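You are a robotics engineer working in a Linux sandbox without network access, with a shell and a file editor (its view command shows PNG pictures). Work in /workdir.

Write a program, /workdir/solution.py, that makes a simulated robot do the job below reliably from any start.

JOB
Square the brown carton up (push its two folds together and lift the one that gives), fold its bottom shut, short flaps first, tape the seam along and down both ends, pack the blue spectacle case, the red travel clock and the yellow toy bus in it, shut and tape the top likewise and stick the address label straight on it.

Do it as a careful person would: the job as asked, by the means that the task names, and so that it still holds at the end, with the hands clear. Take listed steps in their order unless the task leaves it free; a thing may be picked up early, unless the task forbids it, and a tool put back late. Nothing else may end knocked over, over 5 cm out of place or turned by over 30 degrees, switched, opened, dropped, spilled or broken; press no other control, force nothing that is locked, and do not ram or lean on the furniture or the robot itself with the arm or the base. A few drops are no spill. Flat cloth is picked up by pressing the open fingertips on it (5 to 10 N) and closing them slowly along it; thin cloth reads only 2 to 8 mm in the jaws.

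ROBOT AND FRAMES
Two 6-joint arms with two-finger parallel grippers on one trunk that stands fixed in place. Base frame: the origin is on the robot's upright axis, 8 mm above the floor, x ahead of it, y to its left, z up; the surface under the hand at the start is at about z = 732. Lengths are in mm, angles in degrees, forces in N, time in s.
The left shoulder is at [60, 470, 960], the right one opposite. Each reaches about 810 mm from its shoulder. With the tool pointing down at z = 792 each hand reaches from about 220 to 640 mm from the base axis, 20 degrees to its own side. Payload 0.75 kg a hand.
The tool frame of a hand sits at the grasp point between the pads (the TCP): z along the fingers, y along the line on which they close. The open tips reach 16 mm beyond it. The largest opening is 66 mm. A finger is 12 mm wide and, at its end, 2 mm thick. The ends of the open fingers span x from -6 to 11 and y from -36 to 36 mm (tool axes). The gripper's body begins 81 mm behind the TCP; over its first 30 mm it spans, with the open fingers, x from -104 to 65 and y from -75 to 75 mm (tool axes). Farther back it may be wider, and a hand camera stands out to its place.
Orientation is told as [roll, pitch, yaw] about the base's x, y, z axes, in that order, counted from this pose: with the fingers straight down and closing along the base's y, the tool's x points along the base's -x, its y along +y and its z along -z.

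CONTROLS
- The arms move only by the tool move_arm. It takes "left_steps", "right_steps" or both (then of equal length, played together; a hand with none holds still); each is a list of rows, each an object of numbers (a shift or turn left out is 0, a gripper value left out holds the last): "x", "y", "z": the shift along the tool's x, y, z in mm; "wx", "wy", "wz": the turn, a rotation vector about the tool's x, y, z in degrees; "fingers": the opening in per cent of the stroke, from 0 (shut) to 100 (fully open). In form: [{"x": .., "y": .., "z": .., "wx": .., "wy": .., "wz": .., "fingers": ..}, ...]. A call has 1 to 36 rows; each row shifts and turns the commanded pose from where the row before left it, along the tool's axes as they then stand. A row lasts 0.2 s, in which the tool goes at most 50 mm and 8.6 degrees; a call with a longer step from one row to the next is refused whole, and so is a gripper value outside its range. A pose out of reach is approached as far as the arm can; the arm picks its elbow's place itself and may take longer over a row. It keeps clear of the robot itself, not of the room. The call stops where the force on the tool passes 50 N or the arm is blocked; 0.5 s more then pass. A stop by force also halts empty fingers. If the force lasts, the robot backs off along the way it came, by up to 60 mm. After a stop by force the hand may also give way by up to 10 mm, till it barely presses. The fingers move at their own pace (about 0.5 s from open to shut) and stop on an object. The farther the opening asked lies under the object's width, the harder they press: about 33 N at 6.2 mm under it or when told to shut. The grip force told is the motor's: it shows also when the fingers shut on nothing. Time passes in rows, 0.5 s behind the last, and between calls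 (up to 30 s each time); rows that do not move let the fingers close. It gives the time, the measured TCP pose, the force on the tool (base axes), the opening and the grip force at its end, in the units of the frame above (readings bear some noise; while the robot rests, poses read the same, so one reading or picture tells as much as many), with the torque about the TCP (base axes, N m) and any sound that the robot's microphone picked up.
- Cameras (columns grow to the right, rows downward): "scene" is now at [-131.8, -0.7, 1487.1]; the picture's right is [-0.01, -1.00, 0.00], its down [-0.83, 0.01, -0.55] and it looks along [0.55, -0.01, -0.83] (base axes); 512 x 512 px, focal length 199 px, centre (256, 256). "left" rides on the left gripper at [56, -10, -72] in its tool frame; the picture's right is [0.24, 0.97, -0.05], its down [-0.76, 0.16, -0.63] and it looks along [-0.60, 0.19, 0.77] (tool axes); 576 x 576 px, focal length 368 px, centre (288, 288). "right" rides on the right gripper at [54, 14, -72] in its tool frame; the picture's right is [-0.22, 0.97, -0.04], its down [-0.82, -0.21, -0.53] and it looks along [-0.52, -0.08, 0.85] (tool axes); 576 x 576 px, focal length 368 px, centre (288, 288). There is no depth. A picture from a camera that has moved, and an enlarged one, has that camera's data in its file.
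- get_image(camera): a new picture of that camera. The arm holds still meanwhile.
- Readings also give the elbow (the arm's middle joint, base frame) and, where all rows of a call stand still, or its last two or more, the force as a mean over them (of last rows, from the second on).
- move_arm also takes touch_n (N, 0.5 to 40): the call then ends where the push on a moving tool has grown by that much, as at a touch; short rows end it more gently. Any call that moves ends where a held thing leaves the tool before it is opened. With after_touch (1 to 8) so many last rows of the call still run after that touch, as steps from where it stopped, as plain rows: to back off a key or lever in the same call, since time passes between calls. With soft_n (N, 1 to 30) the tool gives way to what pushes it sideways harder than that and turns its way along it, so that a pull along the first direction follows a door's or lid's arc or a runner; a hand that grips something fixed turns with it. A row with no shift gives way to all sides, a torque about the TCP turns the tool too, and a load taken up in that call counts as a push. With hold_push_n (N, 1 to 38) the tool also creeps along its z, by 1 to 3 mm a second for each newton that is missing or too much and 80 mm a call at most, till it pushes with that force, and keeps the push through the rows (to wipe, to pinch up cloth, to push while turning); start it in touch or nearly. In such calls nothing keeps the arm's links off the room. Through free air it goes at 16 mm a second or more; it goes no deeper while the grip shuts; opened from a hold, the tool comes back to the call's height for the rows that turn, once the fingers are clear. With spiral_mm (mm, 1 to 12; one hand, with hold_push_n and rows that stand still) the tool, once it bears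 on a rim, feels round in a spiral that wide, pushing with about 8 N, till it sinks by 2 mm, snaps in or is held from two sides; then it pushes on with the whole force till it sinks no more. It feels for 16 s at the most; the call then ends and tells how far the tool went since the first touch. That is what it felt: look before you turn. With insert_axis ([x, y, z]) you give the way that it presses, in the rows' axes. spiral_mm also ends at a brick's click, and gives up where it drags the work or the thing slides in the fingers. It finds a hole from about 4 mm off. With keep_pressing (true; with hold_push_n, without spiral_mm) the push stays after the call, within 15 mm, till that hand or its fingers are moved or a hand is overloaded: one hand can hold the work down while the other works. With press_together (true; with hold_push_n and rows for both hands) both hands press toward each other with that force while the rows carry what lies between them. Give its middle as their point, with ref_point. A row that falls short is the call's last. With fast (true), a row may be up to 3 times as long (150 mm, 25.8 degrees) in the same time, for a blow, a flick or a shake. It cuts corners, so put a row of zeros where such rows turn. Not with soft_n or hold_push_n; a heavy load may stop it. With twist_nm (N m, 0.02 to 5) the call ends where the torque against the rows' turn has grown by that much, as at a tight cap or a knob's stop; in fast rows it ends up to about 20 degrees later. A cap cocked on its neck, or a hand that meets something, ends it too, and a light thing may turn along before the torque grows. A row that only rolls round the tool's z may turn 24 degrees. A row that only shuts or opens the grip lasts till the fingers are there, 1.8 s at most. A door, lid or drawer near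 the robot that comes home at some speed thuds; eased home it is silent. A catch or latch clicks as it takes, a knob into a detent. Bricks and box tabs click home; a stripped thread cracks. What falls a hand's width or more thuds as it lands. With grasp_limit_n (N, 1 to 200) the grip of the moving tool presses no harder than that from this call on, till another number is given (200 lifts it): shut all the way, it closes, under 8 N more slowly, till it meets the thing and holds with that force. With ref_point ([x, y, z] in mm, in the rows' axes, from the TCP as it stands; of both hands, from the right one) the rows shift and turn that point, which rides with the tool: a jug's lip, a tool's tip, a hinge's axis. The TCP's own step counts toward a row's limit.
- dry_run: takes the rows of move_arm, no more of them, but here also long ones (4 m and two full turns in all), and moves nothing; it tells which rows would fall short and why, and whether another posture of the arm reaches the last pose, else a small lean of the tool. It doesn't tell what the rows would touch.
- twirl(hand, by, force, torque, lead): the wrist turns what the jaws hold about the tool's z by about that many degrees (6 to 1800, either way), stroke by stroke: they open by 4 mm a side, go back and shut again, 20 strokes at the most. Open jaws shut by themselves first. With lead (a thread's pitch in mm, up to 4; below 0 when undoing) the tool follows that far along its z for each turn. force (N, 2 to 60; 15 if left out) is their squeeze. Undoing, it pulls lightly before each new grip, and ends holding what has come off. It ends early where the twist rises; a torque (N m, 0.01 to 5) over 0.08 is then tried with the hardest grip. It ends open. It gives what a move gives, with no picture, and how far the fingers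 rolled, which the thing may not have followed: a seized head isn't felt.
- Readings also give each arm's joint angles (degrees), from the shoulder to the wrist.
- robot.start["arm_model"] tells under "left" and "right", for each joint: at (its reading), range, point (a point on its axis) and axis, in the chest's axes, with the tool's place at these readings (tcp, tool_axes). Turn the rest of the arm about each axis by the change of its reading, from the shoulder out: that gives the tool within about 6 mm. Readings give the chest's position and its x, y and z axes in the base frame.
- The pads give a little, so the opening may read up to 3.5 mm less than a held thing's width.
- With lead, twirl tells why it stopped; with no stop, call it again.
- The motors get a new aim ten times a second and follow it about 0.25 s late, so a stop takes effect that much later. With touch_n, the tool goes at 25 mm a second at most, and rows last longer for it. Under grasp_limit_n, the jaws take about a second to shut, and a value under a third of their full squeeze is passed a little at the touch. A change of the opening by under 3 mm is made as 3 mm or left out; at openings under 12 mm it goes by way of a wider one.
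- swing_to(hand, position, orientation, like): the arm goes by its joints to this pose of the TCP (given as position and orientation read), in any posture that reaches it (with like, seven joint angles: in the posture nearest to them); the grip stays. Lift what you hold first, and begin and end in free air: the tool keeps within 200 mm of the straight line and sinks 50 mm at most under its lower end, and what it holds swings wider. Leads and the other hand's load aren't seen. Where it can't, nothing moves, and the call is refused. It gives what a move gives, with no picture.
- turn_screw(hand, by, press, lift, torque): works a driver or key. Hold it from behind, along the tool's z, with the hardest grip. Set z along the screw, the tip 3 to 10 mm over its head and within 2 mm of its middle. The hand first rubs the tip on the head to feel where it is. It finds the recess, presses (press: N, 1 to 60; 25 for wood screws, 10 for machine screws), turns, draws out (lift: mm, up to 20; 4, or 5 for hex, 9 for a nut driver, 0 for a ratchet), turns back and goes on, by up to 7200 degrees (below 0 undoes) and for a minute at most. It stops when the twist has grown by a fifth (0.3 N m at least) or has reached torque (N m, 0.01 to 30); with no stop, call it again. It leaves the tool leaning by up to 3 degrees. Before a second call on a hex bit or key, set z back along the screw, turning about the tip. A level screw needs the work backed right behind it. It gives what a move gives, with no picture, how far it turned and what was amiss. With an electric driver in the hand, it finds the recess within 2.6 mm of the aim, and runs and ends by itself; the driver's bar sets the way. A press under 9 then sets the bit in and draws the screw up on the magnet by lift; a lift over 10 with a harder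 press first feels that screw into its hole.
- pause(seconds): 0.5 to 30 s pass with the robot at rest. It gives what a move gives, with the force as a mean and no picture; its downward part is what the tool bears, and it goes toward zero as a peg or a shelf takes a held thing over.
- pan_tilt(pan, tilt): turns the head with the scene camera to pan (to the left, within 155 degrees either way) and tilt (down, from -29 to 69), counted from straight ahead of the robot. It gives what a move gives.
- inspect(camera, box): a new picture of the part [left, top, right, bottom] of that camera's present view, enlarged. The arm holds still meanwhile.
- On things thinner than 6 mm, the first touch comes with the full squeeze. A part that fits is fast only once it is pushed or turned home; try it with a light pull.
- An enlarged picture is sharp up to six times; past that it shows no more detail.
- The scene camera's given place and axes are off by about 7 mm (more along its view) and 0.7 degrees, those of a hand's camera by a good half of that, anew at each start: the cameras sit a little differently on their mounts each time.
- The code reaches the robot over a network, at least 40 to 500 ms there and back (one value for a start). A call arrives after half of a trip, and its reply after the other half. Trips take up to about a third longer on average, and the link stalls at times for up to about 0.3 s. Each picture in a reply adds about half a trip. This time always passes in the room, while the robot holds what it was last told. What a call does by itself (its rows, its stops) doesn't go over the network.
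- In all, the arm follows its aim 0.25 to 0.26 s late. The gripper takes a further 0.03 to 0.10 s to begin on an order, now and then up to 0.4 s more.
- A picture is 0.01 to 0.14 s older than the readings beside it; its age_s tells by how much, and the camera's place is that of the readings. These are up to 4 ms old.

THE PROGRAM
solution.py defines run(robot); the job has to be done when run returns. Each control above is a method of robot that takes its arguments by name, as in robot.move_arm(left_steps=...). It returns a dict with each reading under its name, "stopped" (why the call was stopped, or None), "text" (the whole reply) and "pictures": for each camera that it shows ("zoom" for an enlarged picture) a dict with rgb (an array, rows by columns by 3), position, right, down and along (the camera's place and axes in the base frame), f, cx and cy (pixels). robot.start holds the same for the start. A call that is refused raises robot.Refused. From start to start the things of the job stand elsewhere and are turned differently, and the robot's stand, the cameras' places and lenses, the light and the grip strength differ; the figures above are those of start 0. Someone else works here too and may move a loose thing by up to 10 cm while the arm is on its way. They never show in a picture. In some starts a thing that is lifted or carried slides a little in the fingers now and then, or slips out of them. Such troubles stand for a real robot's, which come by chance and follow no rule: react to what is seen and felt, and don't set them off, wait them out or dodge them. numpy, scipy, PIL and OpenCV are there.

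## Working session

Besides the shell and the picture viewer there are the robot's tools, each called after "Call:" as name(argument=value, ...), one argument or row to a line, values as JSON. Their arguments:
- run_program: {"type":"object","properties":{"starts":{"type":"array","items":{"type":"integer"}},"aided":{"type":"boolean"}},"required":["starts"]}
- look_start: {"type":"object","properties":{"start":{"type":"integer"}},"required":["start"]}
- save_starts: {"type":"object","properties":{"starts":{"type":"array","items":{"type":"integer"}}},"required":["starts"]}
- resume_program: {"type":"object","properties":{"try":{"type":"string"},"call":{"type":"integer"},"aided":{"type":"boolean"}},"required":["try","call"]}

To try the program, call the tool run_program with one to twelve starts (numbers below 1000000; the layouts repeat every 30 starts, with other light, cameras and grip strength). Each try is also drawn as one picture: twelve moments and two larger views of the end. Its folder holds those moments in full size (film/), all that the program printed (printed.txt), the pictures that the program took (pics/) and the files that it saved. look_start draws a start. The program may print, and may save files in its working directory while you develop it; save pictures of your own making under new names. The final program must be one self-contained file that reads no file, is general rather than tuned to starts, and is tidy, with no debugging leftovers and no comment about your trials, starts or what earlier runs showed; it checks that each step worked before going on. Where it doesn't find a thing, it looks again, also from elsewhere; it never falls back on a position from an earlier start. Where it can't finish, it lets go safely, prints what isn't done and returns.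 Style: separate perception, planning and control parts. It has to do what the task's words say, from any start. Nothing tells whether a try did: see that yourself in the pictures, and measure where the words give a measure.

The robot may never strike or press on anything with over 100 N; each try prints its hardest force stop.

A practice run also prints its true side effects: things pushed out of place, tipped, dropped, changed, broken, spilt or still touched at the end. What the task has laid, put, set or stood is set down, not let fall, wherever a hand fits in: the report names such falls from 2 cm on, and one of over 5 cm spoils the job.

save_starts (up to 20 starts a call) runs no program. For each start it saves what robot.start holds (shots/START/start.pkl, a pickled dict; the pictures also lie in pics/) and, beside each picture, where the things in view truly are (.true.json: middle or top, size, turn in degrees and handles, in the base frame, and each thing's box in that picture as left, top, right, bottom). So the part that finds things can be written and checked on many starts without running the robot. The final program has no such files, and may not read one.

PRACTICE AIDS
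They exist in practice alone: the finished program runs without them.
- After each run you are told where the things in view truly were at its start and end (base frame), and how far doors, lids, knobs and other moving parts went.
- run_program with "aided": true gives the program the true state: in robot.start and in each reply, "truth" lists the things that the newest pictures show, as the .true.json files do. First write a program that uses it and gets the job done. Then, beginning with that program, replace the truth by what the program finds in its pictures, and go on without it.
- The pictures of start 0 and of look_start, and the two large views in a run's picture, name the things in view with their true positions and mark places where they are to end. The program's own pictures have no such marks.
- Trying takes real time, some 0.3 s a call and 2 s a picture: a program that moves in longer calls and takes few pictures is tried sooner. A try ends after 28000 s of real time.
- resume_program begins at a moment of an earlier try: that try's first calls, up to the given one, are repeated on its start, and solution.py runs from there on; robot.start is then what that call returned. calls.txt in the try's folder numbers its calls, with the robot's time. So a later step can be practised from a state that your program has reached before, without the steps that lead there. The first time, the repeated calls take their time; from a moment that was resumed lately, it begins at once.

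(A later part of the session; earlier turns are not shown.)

```bash
cd /workdir; for s in 8 24 21; do echo == $s; bash dev/s.sh "069_start$s" | cut -c1-170 | head -60; done
```

```text
== 8
## 069_start8
#6 t=6 view genexpr<survey    
#7 t=6 view genexpr<survey    
#8 t=6 view genexpr<survey    
#28 touch_table R [379,-13,767] sf[1,-2,-1] F[1,-1,0] w0
#29 touch_table R [379,-13,763] sf[1,-2,-1] F[-1,1,1] w0
#30 touch_table R [379,-14,759] sf[1,-1,-1] F[0,-1,1] w0
#31 touch_table R [379,-13,754] sf[1,-2,0] F[0,1,2] w0
#32 touch_table R [379,-13,750] sf[1,-2,0] F[0,2,1] w0
#33 touch_table R [379,-13,747] sf[1,-2,-1] F[1,0,1] w0
#34 touch_table R [379,-14,744] sf[1,-1,-2] F[-1,2,1] w0
#35 touch_table R [378,-15,737] sf[2,0,1] F[-1,0,1] w0
#36 touch_table R [378,-15,735] sf[2,0,-1] F[-1,-1,3] w0
#37 touch_table R [378,-15,735] sf[2,0,-5] F[-3,-4,9] w0
#38 touch_table R [379,-14,786] sf[1,-1,-3] F[-1,-1,-1] w0
#40 touch_table R [331,-481,744] sf[-1,1,-1] F[0,1,0] w0
#41 touch_table R [331,-480,741] sf[-1,0,-2] F[0,-1,2] w0
#42 touch_table R [331,-480,736] sf[-1,0,-1] F[-1,1,1] w0
#43 touch_table R [331,-480,734] sf[-1,0,-4] F[-4,0,15] w0
#44 touch_table R [328,-481,779] sf[2,1,1] F[-1,1,0] w0
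#47 touch_table L [432,237,742] sf[-2,-2,-1] F[1,0,0] w0
#48 touch_table L [432,237,739] sf[-2,-2,-1] F[0,0,0] w0
#49 touch_table L [432,237,735] sf[-2,-2,-2] F[0,0,1] w0
#50 touch_table L [432,237,734] sf[-2,-2,-5] F[-3,2,9] w0
#51 touch_table L [432,235,781] sf[-2,0,-3] F[1,1,-1] w0
#53 touch_table L [414,125,742] sf[1,0,0] F[-1,0,1] w0
#54 touch_table L [414,126,737] sf[1,-1,0] F[0,0,1] w0
#55 touch_table L [413,126,734] sf[2,-1,0] F[-1,3,6] w0
#56 touch_table L [413,126,734] sf[2,-1,-4] F[-4,5,10] w0
#57 touch_table L [414,124,780] sf[1,1,-1] F[0,1,-1] w0
#59 t=87 view genexpr<survey    
#60 t=87 view genexpr<survey    
#61 t=87 view genexpr<survey    
== get_ready done #61 t=87
#62 t=87 view  [437,-151,735] -91 0
  carton q=0.36 len=3791 [432,-149,735] yaw -91.8 corner 3.8 [0,0,0,0]
#63 t=87 view  [437,-151,735] -91 0
  carton q=0.36 len=3691 [433,-149,735] yaw -91.3 corner 2 [0,0,0,0]
room [0,0,0]
#66 t=106 view [437,-151,735] -91 0
  carton q=0.35 len=3603 [433,-149,735] yaw -91.3 corner 2 [0,0,0,0]
#67 take_folds L [435,-34,735] sf[1,0,0] F[1,1,2] w14 R [427,-405,735] sf[0,0,0] F[-2,-1,2] w44
#68 take_folds R [431,-397,741] sf[-3,6,-1] F[1,-3,-1] w44
#69 press_folds L [436,-33,735] sf[0,-1,0] F[1,6,6] w14 R [430,-396,741] sf[-2,3,-1] F[0,-6,-1] w44
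#70 press_folds L [405,-58,736] sf[31,24,0] F[-3,4,1] w14 R [421,-362,773] sf[7,-26,-1] F[0,0,-1] w44
#71 press_folds L [411,-52,735] sf[25,19,0] F[-2,0,2] w14 R [423,-340,828] sf[6,-17,1] F[-1,0,-2] w44
span 14 293.8
#72 press_folds L [421,-51,751] sf[15,18,-10] F[2,-3,-2] w14 R [424,-311,855] sf[5,-12,1] F[-1,-1,-2] w44
#73 press_folds L [404,-74,752] sf[6,11,-10] F[2,-3,-2] w14 R [440,-263,870] sf[10,-13,5] F[0,0,-1] w44
#74 press_folds L [402,-74,752] sf[7,10,-9] F[2,-2,-2] w14 R [438,-266,867] sf[11,-10,8] F[1,0,1] w44
#75 overbend L [391,43,879] sf[-2,1,1] F[2,-2,-1] w14
#76 press_folds R [416,-183,821] sf[16,1,13] F[-1,-1,0] w44
#77 overbend R [453,-291,946] sf[-1,0,-1] F[0,0,-2] w44
#78 t=134 view [431,-171,735] -88 0
  carton q=0.35 len=3538 [426,-168,735] yaw -88.3 corner 4 [0,0,0,0]
#79 t=134 view [431,-171,735] -88 0
  carton q=0.34 len=3691 [426,-169,735] yaw -87.8 corner 2 [0,0,0,0]
PRINT Once more,since the carton does not stay square.
#80 t=134 view [431,-171,735] -88 0
  carton q=0.35 len=3777 [425,-168,735] yaw -88.2 corner 3.9 [0,0,0,0]
== 24
## 069_start24
#6 t=6 view genexpr<survey   
#7 t=6 view genexpr<survey   
#8 t=6 view genexpr<survey   
#25 touch_table R [381,-65,767] sf[-1,0,-1] F[0,0,0] w0
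#26 touch_table R [380,-65,763] sf[0,0,-1] F[0,1,1] w0
#27 touch_table R [380,-65,758] sf[0,0,0] F[0,1,0] w0
#28 touch_table R [381,-65,755] sf[-1,0,-1] F[1,1,2] w0
#29 touch_table R [381,-65,751] sf[-1,0,-1] F[1,0,2] w0
#30 touch_table R [381,-65,746] sf[-1,0,0] F[0,0,0] w0
#31 touch_table R [381,-65,745] sf[-1,0,-3] F[0,-2,4] w0
#32 touch_table R [381,-65,745] sf[-1,0,-7] F[-2,-4,10] w0
#33 touch_table R [380,-65,785] sf[0,0,-2] F[-1,0,-1] w0
#35 touch_table R [332,-480,753] sf[-2,0,-1] F[0,0,1] w0
#36 touch_table R [332,-480,749] sf[-2,0,-1] F[0,0,1] w0
#37 touch_table R [331,-480,745] sf[-1,0,0] F[0,0,0] w0
#38 touch_table R [331,-480,745] sf[-1,0,-4] F[-6,-1,22] w0
#39 touch_table R [330,-481,788] sf[0,1,1] F[0,0,0] w0
#42 touch_table L [405,185,753] sf[0,0,0] F[0,0,1] w0
#43 touch_table L [405,186,748] sf[0,-1,0] F[0,0,0] w0
#44 touch_table L [406,185,744] sf[-1,0,0] F[0,1,2] w0
#45 touch_table L [406,185,744] sf[-1,0,-4] F[-3,3,9] w0
#46 touch_table L [406,184,791] sf[-1,1,-2] F[-1,0,-1] w0
#48 touch_table L [389,98,752] sf[1,2,0] F[1,0,2] w0
#49 touch_table L [388,99,748] sf[2,1,0] F[1,0,1] w0
#50 touch_table L [389,99,744] sf[1,1,0] F[0,1,3] w0
#51 touch_table L [389,99,744] sf[1,1,-4] F[-2,3,8] w0
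#52 touch_table L [389,97,790] sf[1,3,-1] F[0,-1,-1] w0
#54 t=81 view genexpr<survey   
#55 t=81 view genexpr<survey   
#56 t=81 view genexpr<survey   
== get_ready done #56 t=81
#57 t=81 view   
  carton q=0.35 len=3275 [463,-196,746] yaw -121.3 corner 3.5 [0,0,0,0]
#58 t=81 view   
  carton q=0.35 len=3161 [464,-197,746] yaw -121.3 corner 2 [0,0,0,0]
room [-12,22,21] case bus
#59 t=81 view finder<look_for   
#61 t=97 view finder<is_gone   
there 0.59 327
#62 straddle L [454,60,755] sf[1,0,0] F[0,0,2] w66
#63 grasp L [454,60,754] sf[1,0,1] F[1,-1,6] w53
#64 pick_up L [455,58,808] sf[0,2,-3] F[0,0,-2] w53
#66 set_down L [530,255,763] sf[0,-5,1] F[-1,0,-1] w53
#67 set_down L [530,255,758] sf[0,-5,1] F[0,1,0] w53
#68 set_down L [531,255,754] sf[-1,-5,0] F[0,0,0] w53
#69 release L [531,254,754] sf[-1,-4,0] F[0,0,0] w53
#70 release L [531,255,753] sf[-1,-5,1] F[1,0,1] w66
#71 withdraw L [532,254,816] sf[-2,-4,-2] F[0,0,-1] w66
#73 t=117 view finder<look_for   
#74 t=117 view   
  carton q=0.35 len=3274 [462,-197,746] yaw -121.3 corner 3.5 [0,0,0,0]
#75 t=117 view   
  carton q=0.35 len=3160 [465,-197,746] yaw -121.4 corner 2 [0,0,0,0]
room [-12,22,21] bus
#76 t=117 view finder<look_for [459,-199,746] -122 0
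#78 t=129 view finder<is_gone [459,-199,746] -122 0
there 0.51 259
#79 straddle L [338,-50,764] sf[4,0,0] F[0,0,2] w66
#80 grasp L [338,-49,762] sf[4,-1,2] F[0,-2,8] w32
== 21
## 069_start21
#6 t=6 view genexpr<survey [355,-214,750] -102 0
#7 t=6 view genexpr<survey [355,-214,750] -102 0
#8 t=6 view genexpr<survey [355,-214,750] -102 0
#25 touch_table R [405,-65,767] sf[0,0,-1] F[1,0,1] w0
#26 touch_table R [405,-65,762] sf[0,0,0] F[-1,-1,1] w0
#27 touch_table R [405,-65,759] sf[0,0,-1] F[0,0,2] w0
#28 touch_table R [405,-66,753] sf[0,1,1] F[-1,0,1] w0
#29 touch_table R [405,-66,750] sf[0,1,0] F[0,0,0] w0
#30 touch_table R [405,-65,747] sf[0,0,-1] F[0,0,1] w0
#31 touch_table R [405,-65,747] sf[0,0,-5] F[-1,-3,8] w0
#32 touch_table R [406,-65,786] sf[-1,0,-3] F[-1,0,-1] w0
#34 touch_table R [383,-505,755] sf[-3,0,-1] F[1,-1,1] w0
#35 touch_table R [383,-505,752] sf[-3,0,-2] F[2,0,1] w0
#36 touch_table R [381,-504,748] sf[-1,-1,-1] F[0,0,1] w0
#37 touch_table R [381,-504,746] sf[-1,-1,-4] F[-4,0,13] w0
#38 touch_table R [380,-506,789] sf[0,1,2] F[-1,1,-2] w0
#41 touch_table L [328,284,754] sf[2,1,0] F[-1,1,0] w0
#42 touch_table L [328,284,749] sf[2,1,1] F[0,0,0] w0
#43 touch_table L [329,284,748] sf[1,1,-2] F[-3,3,10] w0
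#44 touch_table L [329,284,748] sf[1,1,-6] F[-7,6,24] w0
#45 touch_table L [328,285,791] sf[2,0,0] F[0,1,-1] w0
#47 touch_table L [287,24,755] sf[3,1,0] F[0,0,0] w0
#48 touch_table L [287,24,751] sf[3,1,0] F[0,0,0] w0
#49 touch_table L [287,24,749] sf[3,1,-2] F[0,1,6] w0
#50 touch_table L [287,24,749] sf[3,1,-6] F[-2,2,7] w0
#51 touch_table L [289,22,793] sf[1,3,-1] F[0,0,-1] w0
#53 t=85 view genexpr<survey [355,-214,750] -102 0
#54 t=85 view genexpr<survey [355,-214,750] -102 0
#55 t=85 view genexpr<survey [355,-214,750] -102 0
== get_ready done #55 t=85
#56 t=85 view [355,-214,750] -102 0
  carton q=0.36 len=3299 [354,-217,748] yaw -102.5 corner 2.3 [0,0,0,0]
#57 t=85 view [355,-214,750] -102 0
  carton q=0.36 len=3300 [354,-217,748] yaw -102.5 corner 2 [0,0,0,0]
room [-15,-11,12] bus
#58 t=85 view finder<look_for [355,-214,750] -102 0
#60 t=101 view finder<is_gone [355,-214,750] -102 0
there 0.53 290
#61 straddle L [311,-35,766] sf[3,0,1] F[0,1,1] w66
#62 grasp L [311,-35,765] sf[3,0,1] F[1,2,6] w36
#63 pick_up L [313,-37,818] sf[1,2,-2] F[0,0,-3] w36
#65 set_down L [355,326,776] sf[0,-1,-1] F[0,-1,1] w36
#66 set_down L [356,326,771] sf[-1,-1,-1] F[0,0,1] w36
#67 set_down L [355,326,767] sf[0,-1,-2] F[0,0,0] w36
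#68 release L [355,326,767] sf[0,-1,-1] F[0,0,0] w36
#69 release L [355,326,767] sf[0,-1,-1] F[0,0,2] w66
#70 withdraw L [357,326,825] sf[-2,-1,0] F[0,0,0] w66
#72 t=123 view finder<look_for [355,-214,750] -102 0
#73 t=123 view [355,-214,750] -102 0
  carton q=0.36 len=3289 [353,-216,748] yaw -102.5 corner 2.3 [0,0,0,0]
#74 t=123 view [355,-214,750] -102 0
  carton q=0.36 len=3286 [353,-216,748] yaw -102.5 corner 2 [0,0,0,0]
room [-14,-11,12]
#77 drag L [319,-150,783] sf[1,0,-2] F[2,-4,-1] w0 R [320,-314,781] sf[0,-1,-1] F[1,0,-2] w0
#78 t=145 view [334,-220,750] -96 0
  carton q=0.34 len=1996 [335,-222,748] yaw -96 corner 2.3 [0,0,0,0]
#79 t=145 view [334,-220,750] -96 0
  carton q=0.34 len=1991 [335,-222,748] yaw -96 corner 2 [0,0,0,0]
room [8,90,16]
```

```bash
cd /workdir; for s in 1 6 8 9 18 20 21 24 27; do echo == $s; bash dev/s.sh "069_start$s" | grep -A4 'take_folds L' | grep -v '^--' | head -15 | sed 's/take_folds/tf/; s/press_folds/pf/; s/ w[0-9]*//g' | cut -c1-150; done
```

```text
== 1
#78 tf L [289,-172,741] sf[-1,0,-1] F[-2,2,8] R [490,-486,738] sf[-1,2,0] F[1,-1,4]
#79 tf R [483,-475,746] sf[-2,3,-2] F[2,-2,-1]
#80 pf L [289,-171,741] sf[0,-1,0] F[-3,7,9] R [482,-476,746] sf[0,1,-2] F[2,-6,0]
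#81 pf L [306,-170,741] sf[-17,-3,0] F[-3,6,1] R [468,-444,771] sf[12,-27,4] F[2,0,-1]
#82 pf L [305,-172,741] sf[-17,0,0] F[1,-4,3] R [456,-428,831] sf[6,-16,2] F[3,0,0]
#96 tf L [289,-173,741] sf[1,0,-1] F[-3,8,10] R [490,-488,738] sf[0,2,0] F[0,0,4]
#97 tf R [486,-477,746] sf[-3,4,-3] F[3,-1,-1]
#98 pf L [289,-173,741] sf[0,0,0] F[-1,-1,5] R [484,-476,745] sf[0,1,-1] F[1,-4,0]
#99 pf L [308,-170,744] sf[-18,-3,-3] F[0,-3,0] R [470,-444,771] sf[11,-27,4] F[3,0,-2]
#100 pf L [306,-167,743] sf[-17,-6,-2] F[0,-1,0] R [457,-428,830] sf[7,-17,3] F[2,0,-1]
#113 tf L [287,-173,741] sf[0,0,-1] F[-3,6,6] R [493,-486,738] sf[-3,3,0] F[3,0,9]
#114 tf R [486,-475,746] sf[-3,3,-2] F[3,-1,-1]
#115 pf L [287,-172,741] sf[0,0,0] F[-3,6,8] R [485,-474,746] sf[-1,1,-2] F[2,-6,0]
#116 pf L [303,-170,742] sf[-16,-3,-2] F[-1,5,1] R [470,-443,771] sf[12,-26,4] F[2,0,-1]
#117 pf L [304,-170,743] sf[-17,-3,-2] F[0,0,5] R [458,-427,831] sf[6,-16,2] F[2,0,-1]
== 6
#68 tf L [429,38,735] sf[1,0,-1] F[-2,6,6] R [507,-325,731] sf[0,0,1] F[0,-1,2]
#69 tf R [506,-314,738] sf[-2,3,-1] F[0,0,0]
#70 pf L [428,38,735] sf[1,0,0] F[-1,5,1] R [506,-313,739] sf[-2,0,-1] F[2,-5,-2]
#71 pf L [415,21,738] sf[15,17,-3] F[-1,1,0] R [487,-272,768] sf[17,-36,1] F[0,0,-2]
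#72 pf L [416,23,738] sf[14,15,-3] F[-1,0,0] R [487,-255,824] sf[10,-22,2] F[1,0,-2]
#84 tf L [419,28,735] sf[2,0,-1] F[-4,7,9] R [517,-332,731] sf[0,1,1] F[-1,-1,6]
#85 tf R [515,-320,739] sf[-2,3,-2] F[2,-1,-1]
#86 pf L [419,27,735] sf[1,1,0] F[-1,5,0] R [515,-319,739] sf[-1,0,-2] F[3,-4,-1]
#87 pf L [410,9,742] sf[11,19,-7] F[-1,2,0] R [496,-277,768] sf[16,-37,0] F[2,0,-1]
#88 pf L [410,11,740] sf[10,17,-5] F[1,-1,1] R [493,-261,824] sf[11,-23,2] F[0,0,-1]
#95 tf L [414,14,735] sf[2,1,-1] F[-3,6,6] R [524,-341,731] sf[0,1,2] F[-1,-1,4]
#96 tf R [524,-330,739] sf[-4,3,-2] F[3,-2,-2]
#97 pf L [414,14,735] sf[2,1,0] F[-3,7,4] R [523,-329,739] sf[-3,-1,-2] F[2,-6,0]
#98 pf L [408,-5,742] sf[9,19,-7] F[-3,3,1] R [505,-285,769] sf[14,-40,-1] F[3,0,-2]
#99 pf L [407,-5,741] sf[9,19,-6] F[0,0,-1] R [499,-271,825] sf[11,-24,1] F[0,0,-2]
== 8
#67 tf L [435,-34,735] sf[1,0,0] F[1,1,2] R [427,-405,735] sf[0,0,0] F[-2,-1,2]
#68 tf R [431,-397,741] sf[-3,6,-1] F[1,-3,-1]
#69 pf L [436,-33,735] sf[0,-1,0] F[1,6,6] R [430,-396,741] sf[-2,3,-1] F[0,-6,-1]
#70 pf L [405,-58,736] sf[31,24,0] F[-3,4,1] R [421,-362,773] sf[7,-26,-1] F[0,0,-1]
#71 pf L [411,-52,735] sf[25,19,0] F[-2,0,2] R [423,-340,828] sf[6,-17,1] F[-1,0,-2]
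#85 tf L [422,-54,735] sf[0,0,1] F[0,0,5] R [434,-424,735] sf[1,-1,0] F[-4,-1,7]
#86 tf R [439,-417,741] sf[-4,6,-1] F[2,-2,-1]
#87 pf L [423,-53,735] sf[-1,-1,0] F[0,5,6] R [439,-416,741] sf[-4,3,-1] F[2,-6,0]
#88 pf L [396,-77,738] sf[26,23,-3] F[-2,3,0] R [430,-383,772] sf[5,-26,0] F[2,0,-2]
#89 pf L [401,-72,735] sf[22,18,0] F[2,0,3] R [427,-360,828] sf[7,-17,1] F[0,0,-1]
#103 tf L [412,-70,735] sf[1,0,1] F[1,0,3] R [444,-438,736] sf[-1,-1,0] F[-3,-1,5]
#104 tf R [447,-431,740] sf[-5,6,-1] F[3,-4,-2]
#105 pf L [412,-69,735] sf[0,-1,0] F[0,6,5] R [446,-428,742] sf[-4,0,-3] F[2,-4,2]
#106 pf L [386,-91,736] sf[26,21,-1] F[-2,3,0] R [435,-393,772] sf[6,-30,-1] F[2,0,-2]
#107 pf L [390,-86,735] sf[22,16,0] F[-3,2,2] R [432,-373,827] sf[7,-18,1] F[1,0,-1]
== 9
#69 tf L [316,-151,751] sf[1,0,-1] F[-2,3,7] R [382,-516,748] sf[1,1,1] F[0,0,6]
#70 tf R [382,-505,754] sf[-2,4,0] F[2,-2,-2]
#71 pf L [316,-151,751] sf[1,0,0] F[0,8,9] R [381,-505,754] sf[0,1,0] F[1,-5,0]
#72 pf L [306,-163,757] sf[11,12,-5] F[-1,4,0] R [374,-479,783] sf[6,-20,2] F[2,0,-2]
#73 pf L [305,-161,754] sf[12,11,-3] F[0,-1,3] R [370,-456,841] sf[5,-13,2] F[1,0,-2]
#87 tf L [318,-148,752] sf[-2,1,-2] F[1,2,4] R [380,-513,748] sf[2,0,1] F[0,-1,3]
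#88 tf R [381,-503,754] sf[-1,3,0] F[2,-2,0]
#89 pf L [317,-147,751] sf[-1,-1,0] F[0,6,5] R [379,-502,754] sf[1,0,0] F[1,-5,0]
#90 pf L [306,-159,753] sf[11,11,-1] F[-1,0,0] R [371,-476,781] sf[7,-21,4] F[2,0,-1]
#91 pf L [305,-158,753] sf[11,10,-1] F[0,-2,5] R [368,-454,840] sf[6,-13,2] F[0,-1,0]
#105 tf L [319,-146,751] sf[-2,0,-1] F[-2,8,7] R [379,-512,748] sf[0,0,1] F[0,0,1]
#106 tf R [378,-501,756] sf[-2,3,-2] F[2,-2,-1]
#107 pf L [319,-147,751] sf[-2,0,0] F[-2,8,5] R [377,-500,756] sf[0,0,-2] F[2,-4,2]
#108 pf L [304,-158,753] sf[13,12,-2] F[0,1,0] R [369,-476,785] sf[7,-20,1] F[2,-2,-1]
#109 pf L [302,-157,753] sf[15,11,-2] F[-2,4,3] R [365,-451,840] sf[6,-14,3] F[1,0,-1]
== 18
#65 tf L [334,-109,747] sf[-1,2,0] F[0,-1,5] R [327,-479,746] sf[-1,1,0] F[0,0,4]
#66 tf R [329,-469,753] sf[-2,3,-1] F[2,-4,-2]
#67 pf L [334,-108,748] sf[0,0,0] F[1,5,4] R [326,-468,753] sf[1,0,-1] F[-2,-5,-1]
#68 pf L [310,-125,748] sf[23,16,-1] F[-2,2,2] R [323,-447,785] sf[4,-16,-1] F[1,0,0]
#69 pf L [310,-124,748] sf[24,15,0] F[0,-2,3] R [323,-423,840] sf[4,-9,1] F[0,0,-1]
#86 tf L [322,-111,747] sf[-1,1,0] F[-1,3,5] R [334,-483,747] sf[0,2,0] F[-2,-1,8]
#87 tf R [335,-472,753] sf[-2,4,0] F[2,-2,-1]
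#88 pf L [322,-112,747] sf[-1,0,0] F[0,6,5] R [333,-471,753] sf[1,1,-1] F[1,-6,0]
#89 pf L [300,-129,751] sf[21,17,-4] F[-1,3,1] R [327,-450,783] sf[6,-16,0] F[0,0,-2]
#90 pf L [301,-128,751] sf[20,16,-3] F[0,-1,2] R [327,-424,838] sf[6,-10,3] F[-2,0,-2]
#103 tf L [320,-117,747] sf[-1,1,0] F[-1,3,4] R [336,-489,746] sf[0,2,0] F[-1,-2,11]
#104 tf R [337,-478,753] sf[-2,4,-1] F[1,-2,-1]
#105 pf L [320,-118,747] sf[-1,0,0] F[-1,6,8] R [335,-477,753] sf[0,1,0] F[2,-3,-1]
#106 pf L [300,-133,750] sf[19,16,-3] F[-1,3,1] R [329,-456,783] sf[6,-15,0] F[2,-1,-2]
#107 pf L [302,-130,749] sf[17,13,-1] F[1,0,1] R [327,-432,838] sf[7,-8,3] F[0,-1,-1]
== 20
#71 tf L [419,-21,750] sf[0,-1,0] F[0,2,4] R [434,-394,749] sf[-2,0,0] F[1,-2,9]
#72 tf R [434,-380,754] sf[-1,2,0] F[2,-1,-2]
#73 pf L [420,-21,750] sf[-1,0,0] F[3,3,5] R [433,-379,754] sf[-1,0,0] F[-1,-5,-1]
#74 pf L [395,-40,751] sf[23,19,-1] F[0,0,-1] R [423,-349,786] sf[9,-26,0] F[0,0,-1]
#75 pf L [399,-36,750] sf[19,15,-1] F[2,-2,0] R [424,-328,841] sf[7,-16,2] F[0,-1,-1]
#89 tf L [415,-33,750] sf[-1,-1,0] F[-1,2,4] R [438,-405,749] sf[-1,0,0] F[0,0,9]
#90 tf R [438,-391,755] sf[-2,2,-1] F[2,0,-2]
#91 pf L [415,-33,750] sf[0,0,0] F[2,3,6] R [438,-391,755] sf[-1,-1,-1] F[2,-4,-1]
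#92 pf L [392,-52,751] sf[22,18,-1] F[1,-1,0] R [429,-361,785] sf[7,-26,0] F[1,1,-1]
#93 pf L [394,-48,750] sf[21,15,0] F[0,-2,2] R [428,-340,841] sf[7,-16,2] F[0,-1,-2]
#107 tf L [408,-43,750] sf[0,-1,0] F[0,2,3] R [442,-413,749] sf[-1,0,0] F[0,-2,8]
#108 tf R [442,-401,755] sf[-2,2,-1] F[2,-1,-2]
#109 pf L [408,-43,750] sf[0,0,0] F[2,3,5] R [442,-400,755] sf[-2,-1,-1] F[2,-6,-1]
#110 pf L [387,-59,751] sf[21,16,-1] F[-1,0,0] R [431,-369,786] sf[9,-26,0] F[0,0,-2]
#111 pf L [389,-56,750] sf[19,13,0] F[-1,-1,2] R [429,-349,841] sf[8,-16,2] F[0,0,-2]
== 21
#88 tf L [302,-21,751] sf[-2,-1,-2] F[-1,5,12] R [370,-387,749] sf[1,1,-1] F[-2,-1,7]
#89 tf R [371,-374,754] sf[-2,2,-1] F[2,-1,-2]
#90 pf L [302,-21,751] sf[-2,-1,0] F[2,3,4] R [370,-373,755] sf[-1,-1,-1] F[2,-3,-1]
#91 pf L [293,-32,755] sf[7,10,-4] F[1,0,-1] R [357,-350,786] sf[11,-19,-1] F[0,0,-1]
#92 pf L [292,-30,754] sf[8,8,-3] F[0,0,0] R [355,-328,840] sf[7,-11,2] F[0,0,-2]
#106 tf L [290,-26,751] sf[-1,0,-2] F[-1,7,9] R [377,-388,749] sf[-2,0,-1] F[-2,-3,6]
#107 tf R [374,-375,754] sf[-2,1,0] F[2,-1,-2]
#108 pf L [290,-26,751] sf[-1,0,0] F[0,3,3] R [374,-374,755] sf[-2,-1,-1] F[2,-6,-1]
#109 pf L [287,-41,761] sf[2,15,-10] F[0,1,0] R [361,-351,785] sf[10,-21,0] F[2,0,-1]
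#110 pf L [285,-38,758] sf[4,12,-7] F[0,-2,0] R [355,-329,840] sf[9,-11,2] F[0,-1,-1]
#123 tf L [288,-23,751] sf[-1,-1,-2] F[-3,6,11] R [377,-384,749] sf[-1,0,-1] F[2,0,8]
#124 tf R [376,-371,754] sf[-3,1,0] F[2,-2,-1]
#125 pf L [288,-23,751] sf[-1,0,0] F[-1,4,4] R [374,-371,754] sf[-1,-1,0] F[4,-4,-1]
#126 pf L [284,-35,757] sf[3,12,-6] F[1,-1,-2] R [361,-347,784] sf[11,-20,1] F[0,0,-2]
#127 pf L [283,-32,755] sf[3,9,-4] F[0,-1,-1] R [354,-325,838] sf[10,-12,5] F[0,0,-2]
== 24
#105 tf L [432,-48,746] sf[-1,-1,0] F[-1,2,6] R [344,-409,746] sf[0,0,0] F[-4,-5,11]
#106 tf R [348,-398,750] sf[0,2,1] F[-3,-3,0]
#107 pf L [431,-47,746] sf[0,-1,0] F[4,4,5] R [348,-396,750] sf[0,-1,1] F[-2,-6,1]
#108 pf L [431,-47,746] sf[0,-1,0] F[5,10,3] R [351,-393,781] sf[-2,0,1] F[-3,-12,-1]
#109 pf L [431,-46,746] sf[1,-2,0] F[3,8,7] R [359,-362,840] sf[-3,0,0] F[-2,-7,2]
== 27
#90 tf L [364,-47,740] sf[2,-1,0] F[-1,3,3] R [425,-415,741] sf[0,1,-1] F[-3,-3,10]
#91 tf R [426,-402,748] sf[-4,3,-1] F[2,-2,-1]
#92 pf L [364,-47,740] sf[1,0,0] F[1,3,2] R [424,-402,748] sf[-1,1,-1] F[1,-5,-1]
#93 pf L [350,-59,743] sf[15,13,-2] F[-1,2,0] R [413,-371,777] sf[9,-25,1] F[1,0,-1]
#94 pf L [351,-58,741] sf[15,11,-1] F[1,-2,0] R [409,-350,833] sf[8,-15,3] F[0,0,-2]
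#143 tf L [357,-50,741] sf[1,1,0] F[0,0,1] R [430,-415,741] sf[1,2,-1] F[-6,-2,10]
#144 tf R [431,-403,746] sf[-3,3,0] F[2,0,-1]
#145 pf L [357,-49,740] sf[2,0,1] F[-3,7,5] R [430,-402,746] sf[-1,0,0] F[3,-3,-1]
#146 pf L [349,-67,747] sf[10,17,-6] F[-2,3,1] R [417,-372,776] sf[11,-25,1] F[1,-1,-1]
#147 pf L [347,-65,744] sf[12,16,-3] F[0,-2,2] R [415,-351,833] sf[7,-15,3] F[1,0,-1]
#186 tf L [357,-50,740] sf[0,1,0] F[-1,2,3] R [429,-414,741] sf[0,0,-1] F[-4,-3,12]
#187 tf R [429,-403,746] sf[-4,2,0] F[2,-1,-1]
#188 pf L [357,-50,740] sf[0,0,0] F[-2,7,6] R [428,-403,746] sf[-2,0,0] F[2,-4,0]
#189 pf L [348,-68,747] sf[9,17,-7] F[-2,3,2] R [417,-373,776] sf[9,-25,1] F[2,1,-2]
#190 pf L [348,-67,745] sf[9,17,-5] F[0,-2,6] R [413,-352,832] sf[7,-16,3] F[0,0,-1]
```

```bash
cd /workdir; cat src/b_robot.py; sed -n 1,80p src/f_carton.py
```

```text
# ======================================================================================
# The robot's model
# ======================================================================================

SIDES = {'left': 1.0, 'right': -1.0}
OTHER = {'left': 'right', 'right': 'left'}
TOOL_DOWN = np.diag([-1.0, 1.0, -1.0])
UPPER_ARM, FOREARM, HAND, CRANK = 305.9, 300.0, 199.7, 11.31
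TIP = vec(3.2, 0, 16)                               # the middle of the fingertips, in tool axes
WIDEST = 66.0
JOINT_RANGE = np.array([[-175, 175], [-104, 70], [2, 178], [-175, 175], [-105, 126], [-175, 175]], float)
STIFFNESS = vec(90, 330, 160, 62, 90, 20)           # of the joints, N m per radian
SAG = vec(0, 0.135, 0.135, 0.8, 0.5, 0)             # degrees per N m of the arm's own weight
FRICTION = vec(0.28, 0, 0, 0.15, 0.13, 0.28)        # degrees by which a joint trails ...
LOAD_FRICTION = vec(0, 0.085, 0.11, 0, 0, 0)        # ... and the same per N m of weight
EYE = vec(-130, 0, 1490)                            # about where the head's camera is
ROBOT_PLATE = Box(upright(0, 0, 0, 0), vec(-300, -700, 800), vec(172, 700, 835))
HAND_BLOCKS = [((-22, -75, -113), (15, 75, -81)),   # in tool axes: rail, motor, bracket, camera
               ((-46, -30, -185), (25, 30, -105)),
               ((-125, -26, -160), (-40, 26, -91)),
               ((15, -18, -95), (65, 18, -66))]


def tool_axes(facing, lean, roll=0.0):
    """Tool axes with the fingers leaning from straight down toward a compass direction.

    With no roll the jaws close across that direction and the hand's bracket is on top."""
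    return rot_z(facing) @ rot_y(-lean) @ TOOL_DOWN @ rot_z(roll)


def tip_pose(tip, axes):
    """The tool's pose that brings the middle of the fingertips to a point."""
    return Pose(np.asarray(tip, float) - axes @ TIP, axes)


def finger_hull(width, side, length):
    """The corners of one finger's last `length` mm, in tool axes."""
    corners = []
    for back in (0.0, length):
        for x in (-1.7 - 0.39 * back, 8.2 + 0.23 * back):
            for y in (0.1 * back, 1.7 + 0.41 * back):
                corners.append((x, side * (width / 2 + y), TIP[2] - back))
    return np.array(corners)


def hand_solids(tool, width):
    """The convex pieces of a hand, each as its corners."""
    pieces = [finger_hull(width, side, 62) for side in (1, -1)]
    pieces += [box_corners((-26, side * width / 2, -81), (22, side * (width / 2 + 27), -46)) for side in (1, -1)]
    return [tool.at(piece) for piece in pieces + [box_corners(*block) for block in HAND_BLOCKS]]


def hand_boxes(tool):
    fingers = ((-22, -55, -81), (20, 55, TIP[2]))
    return [Box(tool, vec(*low), vec(*high)) for low, high in HAND_BLOCKS + [fingers]]


def edge_points(corners, spacing=22):
    """Points along the twelve edges of a solid whose corners are ordered as a box's."""
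    points = [corners]
    for a, b in itertools.combinations(range(8), 2):
        if a ^ b in (1, 2, 4):
            points.append(np.linspace(corners[a], corners[b], int(norm(corners[b] - corners[a]) / spacing) + 2)[1:-1])
    return np.vstack(points)


@functools.lru_cache(maxsize=None)
def hand_points(width):
    """Points all over a hand, in tool axes."""
    return np.vstack([edge_points(piece) for piece in hand_solids(upright(0, 0, 0, 0), width)])


def link_box(start, end, radius):
    along = unit(end - start)
    axes = rot_z(heading(along)) @ rot_y(heading((along[2], norm(along[:2]))))
    return Box(Pose(start, axes), vec(-radius, -radius, -radius), vec(radius, radius, norm(end - start) + 0.6 * radius))


class Load(namedtuple('Load', 'boxes weight centre contact')):
    """What a hand carries, in tool axes, and the point with which it pushes on things."""

    @classmethod
    def held_by(cls, tool, boxes, weight, contact=None):
        boxes = [box._replace(pose=tool.inverse() @ box.pose) for box in boxes]
        return cls(boxes, weight, boxes[0].corners().mean(0), TIP if contact is None else tool.local(contact))

    def placed(self, tool):
        return [box._replace(pose=tool @ box.pose) for box in self.boxes]


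NO_LOAD = Load([], 0.0, TIP, TIP)
NO_PUSH = np.zeros(3)


class Goal(namedtuple('Goal', 'pose width push', defaults=(None, None, NO_PUSH))):
    """Where a hand is to go (None: it stays), its opening (None: as it is) and the force that it is to exert there."""

    def toward(self, other, share):
        width = None if other.width is None else self.width + share * (other.width - self.width)
        return Goal(self.pose.toward(other.pose, share), width, self.push + share * (other.push - self.push))


def as_goals(way):
    return [Goal(step) if isinstance(step, Pose) else step for step in (way if isinstance(way, list) else [way])]


class Kinematics:
    """One arm: waist, shoulder, elbow and a three-joint wrist."""

    def __init__(self, side):
        self.side = side
        self.sense = -SIDES[side]
        self.shoulder = vec(60, 470 * SIDES[side], 960)

    def chain(self, q):
        """The tool's pose, and for each joint a point on its axis and the axis."""
        s = self.sense
        waist = rot_z(s * q[0])
        elbow = self.shoulder + waist @ rot_y(q[1] + CRANK)[:, 2] * UPPER_ARM
        forearm = waist @ rot_y(q[1] + q[2]) @ rot_z(s * q[3])
        wrist = elbow + forearm[:, 2] * FOREARM
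        tool = forearm @ rot_y(q[4]) @ rot_z(s * q[5])
        points = np.array([self.shoulder, self.shoulder, elbow, wrist, wrist, wrist])
        axes = np.array([s * UP, waist[:, 1], waist[:, 1], s * forearm[:, 2], forearm[:, 1], s * tool[:, 2]])
        return Pose(wrist + tool[:, 2] * HAND, tool), points, axes

    def forward(self, q):
        return self.chain(q)[0]

    def links(self, q):
        """Boxes round the upper arm and the forearm."""
        joints = self.chain(q)[1]
        return [link_box(joints[0], joints[2], 55), link_box(joints[2], joints[3], 36)]

    def inverse(self, pose, near=None):
        """Joint angles for a pose; the elbow comes out straight where it is out of reach."""
        s = self.sense
        w = pose.p - pose.R[:, 2] * HAND - self.shoulder
        d = np.clip(norm(w), 30, UPPER_ARM + FOREARM - 1e-3)
        waist, lean = heading(w), heading((w[2], np.hypot(w[0], w[1])))
        upper = lean - np.degrees(np.arccos((UPPER_ARM ** 2 + d * d - FOREARM ** 2) / (2 * UPPER_ARM * d)))
        fore = lean + np.degrees(np.arccos((FOREARM ** 2 + d * d - UPPER_ARM ** 2) / (2 * FOREARM * d)))
        m = (rot_z(waist) @ rot_y(fore)).T @ pose.R
        q = vec(s * waist, upper - CRANK, fore - upper + CRANK, s * heading(m[:2, 2]),
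                np.degrees(np.arccos(np.clip(m[2, 2], -1, 1))), s * heading((-m[2, 0], m[2, 1])))
        flipped = vec(*q[:3], wrap(q[3] + 180), -q[4], wrap(q[5] + 180))
        if near is not None and np.abs(flipped - near).sum() < np.abs(q - near).sum():
            return flipped
        return q

    @staticmethod
    def margin(q):
        """The degrees left to a joint's end, a straight elbow or a straight wrist; the shoulder's count twice."""
        to_ends = (np.minimum(q - JOINT_RANGE[:, 0], JOINT_RANGE[:, 1] - q) * (1, 2, 1, 1, 1, 1)).min()
        return float(min(to_ends, q[2] - CRANK - 12, abs(q[4]) - 8))

    def lead(self, q, moving, push, load):
        """How far the command must lie beyond the angles q for the soft joints to get there.

        `moving` is each joint's sense of motion, `push` the force that the hand is to exert."""
        tool, points, axes = self.chain(q)

        def torque(point, force):
            return np.einsum('ij,ij->i', np.cross(point - points, force), axes) / 1000

        own = (torque(points[2], 11.8 * UP) * vec(1, 1, 0, 0, 0, 0) + torque(points[3], 6.9 * UP)
               + torque(tool.at((-10, 0, 80 - HAND)), 7.8 * UP))
        added = torque(tool.at(load.centre), load.weight * UP) + torque(tool.at(load.contact), push)
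        friction = (FRICTION + LOAD_FRICTION * np.abs(own + added)) * moving
        return SAG * own + friction + np.degrees(added / STIFFNESS)


# ======================================================================================
# Perception: the carton
# ======================================================================================

LENGTH, WIDTH, DEPTH, FLAP, BOARD = 210.0, 140.0, 101.0, 70.0, 3.5
FRONT, RIGHT, BACK, LEFT = range(4)
HALF_WALLS = [vec(LENGTH / 2, 0, DEPTH / 2), vec(WIDTH / 2, 0, DEPTH / 2 - BOARD)] * 2
END, SIDE = LENGTH / 2 + BOARD, WIDTH / 2 + BOARD
TAPE_WIDTH = 48.0
FLAT = 2.0      # the angle at the folds of a flat carton


class Carton(namedtuple('Carton', 'base lying corner flaps under')):
    """The carton's place and shape.

    `base` is on the table with x along the long walls, from left to right: under the left fold while
    the carton lies, else under its middle. `corner` is the angle between the front and the left wall.
    `flaps` tells how far inward each flap at the free end is bent, `under` the same for the other end."""

    @classmethod
    def flat(cls, base):
        return cls(base, True, FLAT, np.zeros(4), 0.0)

    @classmethod
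    def standing(cls, base, under, flaps=0.0):
        return cls(base, False, 90.0, np.zeros(4) + flaps, under)

    @property
    def across(self):
        return vec(cos(self.corner), sin(self.corner), 0)

    @property
    def tube(self):
        """The frame in the middle of the walls: y toward the back wall, z toward the free end."""
        if self.lying:
            fold = self.base @ Pose(BOARD * UP, rot_x(90))
            return Pose(fold.at(LENGTH / 2 * EX + WIDTH / 2 * self.across), fold.R)
        return self.base.shifted((DEPTH / 2 + (BOARD if self.under else FLAP)) * UP)

    @property
    def rim(self):
        """The frame between the hinges of the long flaps at the free end."""
        return self.tube @ upright(0, 0, DEPTH / 2, 0)

    def wall(self, k):
        """The frame in the middle of a wall's inner face: y inward, z toward the free end."""
        is_long = k in (FRONT, BACK)
        wall = upright(*(-WIDTH / 2 * self.across), 0) if is_long else upright(LENGTH / 2, 0, 0, self.corner)
        return self.tube @ upright(0, 0, 0, 180 * (k in (BACK, LEFT))) @ wall

    def hinge(self, k):
        return self.wall(k) @ upright(0, 0, HALF_WALLS[k][2], 0)

    def panels(self):
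        """For each wall: itself, its free flap and its other flap."""
        panels = []
        for k, (angle, half) in enumerate(zip(self.flaps, HALF_WALLS)):
            wall, side = self.wall(k), half[0] - 3
            panels += [Box(wall, -half - BOARD * EY, half),
                       Box(wall @ Pose(half * UP, rot_x(-angle)), vec(-side, -BOARD, 0), vec(side, 0, FLAP)),
                       Box(wall @ Pose(-half * UP, rot_x(self.under)), vec(-side, -BOARD, -FLAP), vec(side, 0, 0))]
        return panels

    def solids(self):
        return [panel.corners() for panel in self.panels()]

    @property
    def box(self):
        corners = self.base.local(np.vstack(self.solids()))
        return Box(self.base, corners.min(0), corners.max(0))

    @property
    def middle(self):
        return self.tube.p

    def outline(self):
        """Points along the edges of the board."""
        return self.base.at(carton_outline(self.lying, round(self.corner), tuple(np.round(self.flaps)), self.under))

    @property
```

```bash
cd /workdir; cat dev/xlib.py; cat dev/l.sh; cat src/n_hands.py | sed -n 1,150p; ls runs/069_start8/cp_* | head -30
```

```text
def snap(j,cam,tag,point=None,reach=80):
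    r=j.rig.robot.get_image(camera=cam); p=Picture.from_reply(r['pictures'][cam])
    if point is not None:
        half=int(np.clip(reach*p.scale(point),30,p.rgb.shape[0]/2)); l,t=np.clip(p.project(point).astype(int)-half,0,p.rgb.shape[0]-2*half).tolist()
        r=j.rig.robot.inspect(camera=cam,box=[l,t,l+2*half,t+2*half]); p=Picture.from_reply(r['pictures']['zoom'])
    Image.fromarray(p.rgb).save(f'p{j.rig.robot.n:03d}_{cam}_{tag}.png')
    L=j.rig.robot.T.get('address label',{}); C=j.rig.robot.T.get('brown carton',{})
    log(f'#{j.rig.robot.n} snap',tag,L.get('centre'),L.get('yaw'),L.get('tilt'),L.get('foot_top_z'),C.get('centre'),C.get('yaw'))
def watch(j,point,dist,facings,leans=(80,70,60,50),hs=(0,30,60,100)):
    room=Room('right',j.scene.boxes()+[j.scene.carton.box,j.scene.top()]+j.arms['left'].boxes())
    opts=[tip_pose(point-dist*rot_z(f)@EX+h*UP,tool_axes(f,l,r)) for h,f,(l,r) in around(hs,facings,[(l,180) for l in leans]+[(l-20,0) for l in leans])]
    c=room.choose(opts); log('watch',c.slack,f0(c.option.p)); j.travel('right',c.option)
#!/bin/bash
# l.sh RUNGLOB [from-checkpoint]
for d in /workdir/runs/$1; do echo "## $(basename $d)"; if [ -n "$2" ] && grep -q "== $2 done" $d/log.txt; then sed -n "/== $2 done/,\$p" $d/log.txt; else cat $d/log.txt; fi | grep -v '^    \|^Traceback' | sed 's/view look_at_carton<_look2/view/; s/\.0\([],  ]\)/\1/g; s/, /,/g' | cut -c1-200; done
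def persistent(step):
    """Make a step begin anew after a mishap, a few times over."""
    @functools.wraps(step)
    def attempts(worker, *arguments):
        for tries_left in range(7, -1, -1):
            try:
                return step(worker, *arguments)
            except Mishap as mishap:
                if not tries_left:
                    raise Trouble(str(mishap)) from None
                print(f'Once more, since {mishap}.')
                worker.back_off()
    return attempts


class Worker:
    """The skills that the steps of the job share: going about safely, and looking again."""

    HEAD = (-15, 53)

    def __init__(self, robot):
        self.rig = Rig(robot)
        self.arms = self.rig.arms
        self.scene = Scene(self.rig.calibration, self.rig.view)
        self.held, self.stood_back = {}, False

    def gap_to_other(self, side, pose, width):
        arm = self.arms[side]
        room = Room(side, self.arms[OTHER[side]].boxes(), arm.width if width is None else width, arm.load)
        return room.gaps(arm.inverse(pose)).min()

    def travel(self, side, pose, width=None):
        """Take a hand through free air to a pose."""
        arm, scene = self.arms[side], self.scene
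        if self.gap_to_other(side, pose, width) < 5 and not self.arms[OTHER[side]].push.any():
            self.park(OTHER[side])
        for _ in range(3):
            boxes = scene.boxes() + [scene.top()] + self.arms[OTHER[side]].boxes()
            boxes += [] if Carton in scene.taken else [scene.carton.box]
            path = Room(side, boxes, max(arm.width, width or 0), arm.load).route(arm.q, pose)
            arrived = self.rig.move(**{side: [Goal(step, width) for step in path]})
            self.check_hold(side)
            if arrived and (arm.sure or self.rig.swing(side, pose)):
                return
        raise Trouble(f'the {side} hand does not get to its place')

    def travel_both(self, goals):
        for side in sorted(goals, key=lambda side: -self.gap_to_other(side, *goals[side][:2])):
            self.travel(side, *goals[side][:2])

    def shift(self, shifts, width=None, **options):
        """Move hands straight by so much from where they are meant to be."""
        return self.rig.move(**options, **{side: Goal(self.arms[side].aim.shifted(shift), width)
                                           for side, shift in shifts.items()})

    def set_down(self, side, pose, slide):
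        """Lower a load till the table takes it over; it may have slid in the jaws by up to so many mm."""
        arm = self.arms[side]
        for height in np.arange(slide, -5, -5):
            if not self.rig.move(step=6, **{side: pose.shifted(height * UP)}) or arm.shortfall[2] < -3:
                break

    def withdraw(self, side, height):
        """Raise the fingertips straight up, with the hand leaning as far as its reach asks."""
        arm = self.arms[side]
        tip, outward = arm.aim.at(TIP) + height * UP, rot_z(heading(arm.tip - arm.shoulder))
        poses = [tip_pose(tip, outward @ rot_y(-lean) @ outward.T @ arm.aim.R) for lean in range(0, 25, 4)]
        choice = best_of(poses, lambda pose: arm.margin(arm.inverse(pose, arm.q)) / 6)
        self.rig.move(step=15, **{side: choice.option or poses[0]})

    def back_off(self):
        """Raise the hands that are at the carton."""
        box = self.scene.carton.box
        for side, arm in reversed(self.arms.items()):
            lowest = arm.pose.at(arm.load.contact)
            if box.distance(lowest) < 25:
                self.rig.move(step=10, **{side: Goal()})
                self.withdraw(side, box.corners()[:, 2].max() + 40 - lowest[2])

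    def park(self, *sides):
        for side in sides:
            if self.arms[side].pose.gap(PARKED[side])[0] > 20:
                self.travel(side, PARKED[side])

    def from_elsewhere(self, look, free_hands=()):
        """Repeat a look till it finds something: with the hands out of the way, then with the head turned."""
        found = look()
        self.stood_back = not found
        if not found:
            self.park(*free_hands)
            found = look()
        if not found:
            for pan in (14, -14):
                self.rig.turn_head(self.HEAD[0] + pan, self.HEAD[1])
                found = found or look()
            self.rig.turn_head(*self.HEAD)
        return found

    def find(self, kind):
        self.park('right' if kind is GUN else 'left')
        thing = self.from_elsewhere(lambda: self.scene.look_for(kind) or self.scene.look_for(kind, 320), SIDES)
        if not thing:
            raise Trouble(f'the {kind.name} is nowhere to be seen')
        return thing

    def find_carton(self, guess, free_hands=SIDES, **latitude):
        self.scene.carton = guess
        carton = self.from_elsewhere(lambda: self.scene.look_at_carton(guess, **latitude), free_hands)
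        if not carton:
            raise Trouble('the carton is not to be seen in the shape that it should have')
        return carton

    def check_unmoved(self, seen, planned):
        """Make sure that the last look left both a thing and the hands where they were expected."""
        moved, turned = seen.gap(planned)
        if moved > 10 or turned > 8 or self.stood_back:
            raise Mishap('a thing is not where it was')

    def survey(self):
        if not self.from_elsewhere(lambda: self.scene.survey() is None):
            raise Trouble(f'the {self.scene.survey()} is nowhere to be seen')

    def drag(self, ways):
        """Slide something over the table under the shut fingers."""
        self.travel_both({side: Goal(way[0], 0) for side, way in ways.items()})
        goals = {}
        for side, (_, start, *_, end, above) in ways.items():
            pull = 2.5 * (end.p - start.p) / max(start.gap(end)[0], 20) - 6 * UP
            goals[side] = [start, Goal(start, None, -6 * UP), Goal(end, None, pull), end, above]
        self.rig.move(step=10, **goals)

    def grasp(self, side, what, load, width):
        """Shut the jaws on a thing of about some width."""
        self.rig.grip(**{side: 0})
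        self.held[side] = what, width
        self.scene.taken.add(what)
        self.check_hold(side)
        self.arms[side].load = load

    def check_hold(self, side):
        if side in self.held:
            width = self.held[side][1]
            if not 0.7 * width - 1.5 < self.arms[side].width < 1.15 * width + 2:
                self.release(side, WIDEST)
                raise Mishap(f'the {side} hand has missed or lost what it was to hold')

    def release(self, side, width):
        self.arms[side].load = NO_LOAD
        self.scene.taken.discard(self.held.pop(side)[0])
        self.rig.move(rest=1, **{side: Goal()})
runs/069_start8/cp_101.pkl
runs/069_start8/cp_113.pkl
runs/069_start8/cp_114.pkl
runs/069_start8/cp_115.pkl
runs/069_start8/cp_116.pkl
runs/069_start8/cp_119.pkl
runs/069_start8/cp_131.pkl
runs/069_start8/cp_132.pkl
runs/069_start8/cp_133.pkl
runs/069_start8/cp_134.pkl
runs/069_start8/cp_137.pkl
runs/069_start8/cp_149.pkl
runs/069_start8/cp_150.pkl
runs/069_start8/cp_151.pkl
runs/069_start8/cp_152.pkl
runs/069_start8/cp_155.pkl
runs/069_start8/cp_167.pkl
runs/069_start8/cp_168.pkl
runs/069_start8/cp_169.pkl
runs/069_start8/cp_170.pkl
runs/069_start8/cp_173.pkl
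runs/069_start8/cp_185.pkl
runs/069_start8/cp_186.pkl
runs/069_start8/cp_187.pkl
runs/069_start8/cp_188.pkl
runs/069_start8/cp_191.pkl
runs/069_start8/cp_203.pkl
runs/069_start8/cp_204.pkl
runs/069_start8/cp_5.pkl
runs/069_start8/cp_58.pkl
```

```bash
cd /workdir; cat > dev/x6.py <<'E'
def xs(j):
    planned=j.make_room()
    grips0=plan_opening(planned,j.scene.boxes()).option
    for off in (-5.5,-4,-2.7,-1.5,-0.3):
        j.travel_both({side: Goal(grip.pose(planned, 12, 35), FOLD_WIDTHS[side]) for side, grip in grips0.items()})
        carton=planned=j.find_carton(planned,shear=0)
        grips=grips0
        poses = {side: grip.pose(carton, 6, -6) for side, grip in grips.items()}
        j.rig.move(step=6, rest=1, **{side: [pose, Goal(pose, None, -4 * UP)] for side, pose in poses.items()})
        edges = {side: grip.edge(j.arms[side].pose) for side, grip in grips.items()}
        rises = {side: max(edges[side][2] - grip.edge(poses[side])[2], -3) for side, grip in grips.items()}
        rises['right']+=off
        grips = {side: grip._replace(rise=rises[side]) for side, grip in grips.items()}
        slid = carton._replace(base=carton.base @ upright(carton.base.local(edges['left'])[0], 0, 0, 0))
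        j.rig.move(step=3, right=[grips['right'].pose(carton, 6), grips['right'].pose(slid, -2)])
        j.press_folds(grips, slid, [FLAT], 8, step=4)
        dh=grips['right'].edge(j.arms['right'].pose)[2]-edges['right'][2]
        span=lambda: norm(np.subtract(*(grip.edge(j.arms[side].pose) for side, grip in grips.items())))
        out=[round(span(),1)]
        for force in (12,17,22,28):
            j.press_folds(grips, slid, [12], force, step=6); s1=span()
            j.press_folds(grips, slid, [36], 9)
            out.append((force,round(s1),round(span())))
            if span()<340: break
        log('RES',off,'dh %.1f'%dh,grips['right'][1:3],out)
        if span()>320: j.press_folds(grips, slid, [20,10,FLAT], 3)
        j.rig.move(step=10, **{side: [grip.pose(slid, 8, 3 if span()>320 else 60), grip.pose(slid, 12, 60)] for side, grip in grips.items()})
    j.find_carton(planned,shear=0)
E
python3 build.py get_ready,xs dev/x6.py; (cd dev; python3 upd.py 2>&1 | tail -15)
```

```text
real [1, 6, 7, 8, 9, 14, 16, 17, 18, 20, 21, 23, 24, 26, 27, 29]
```

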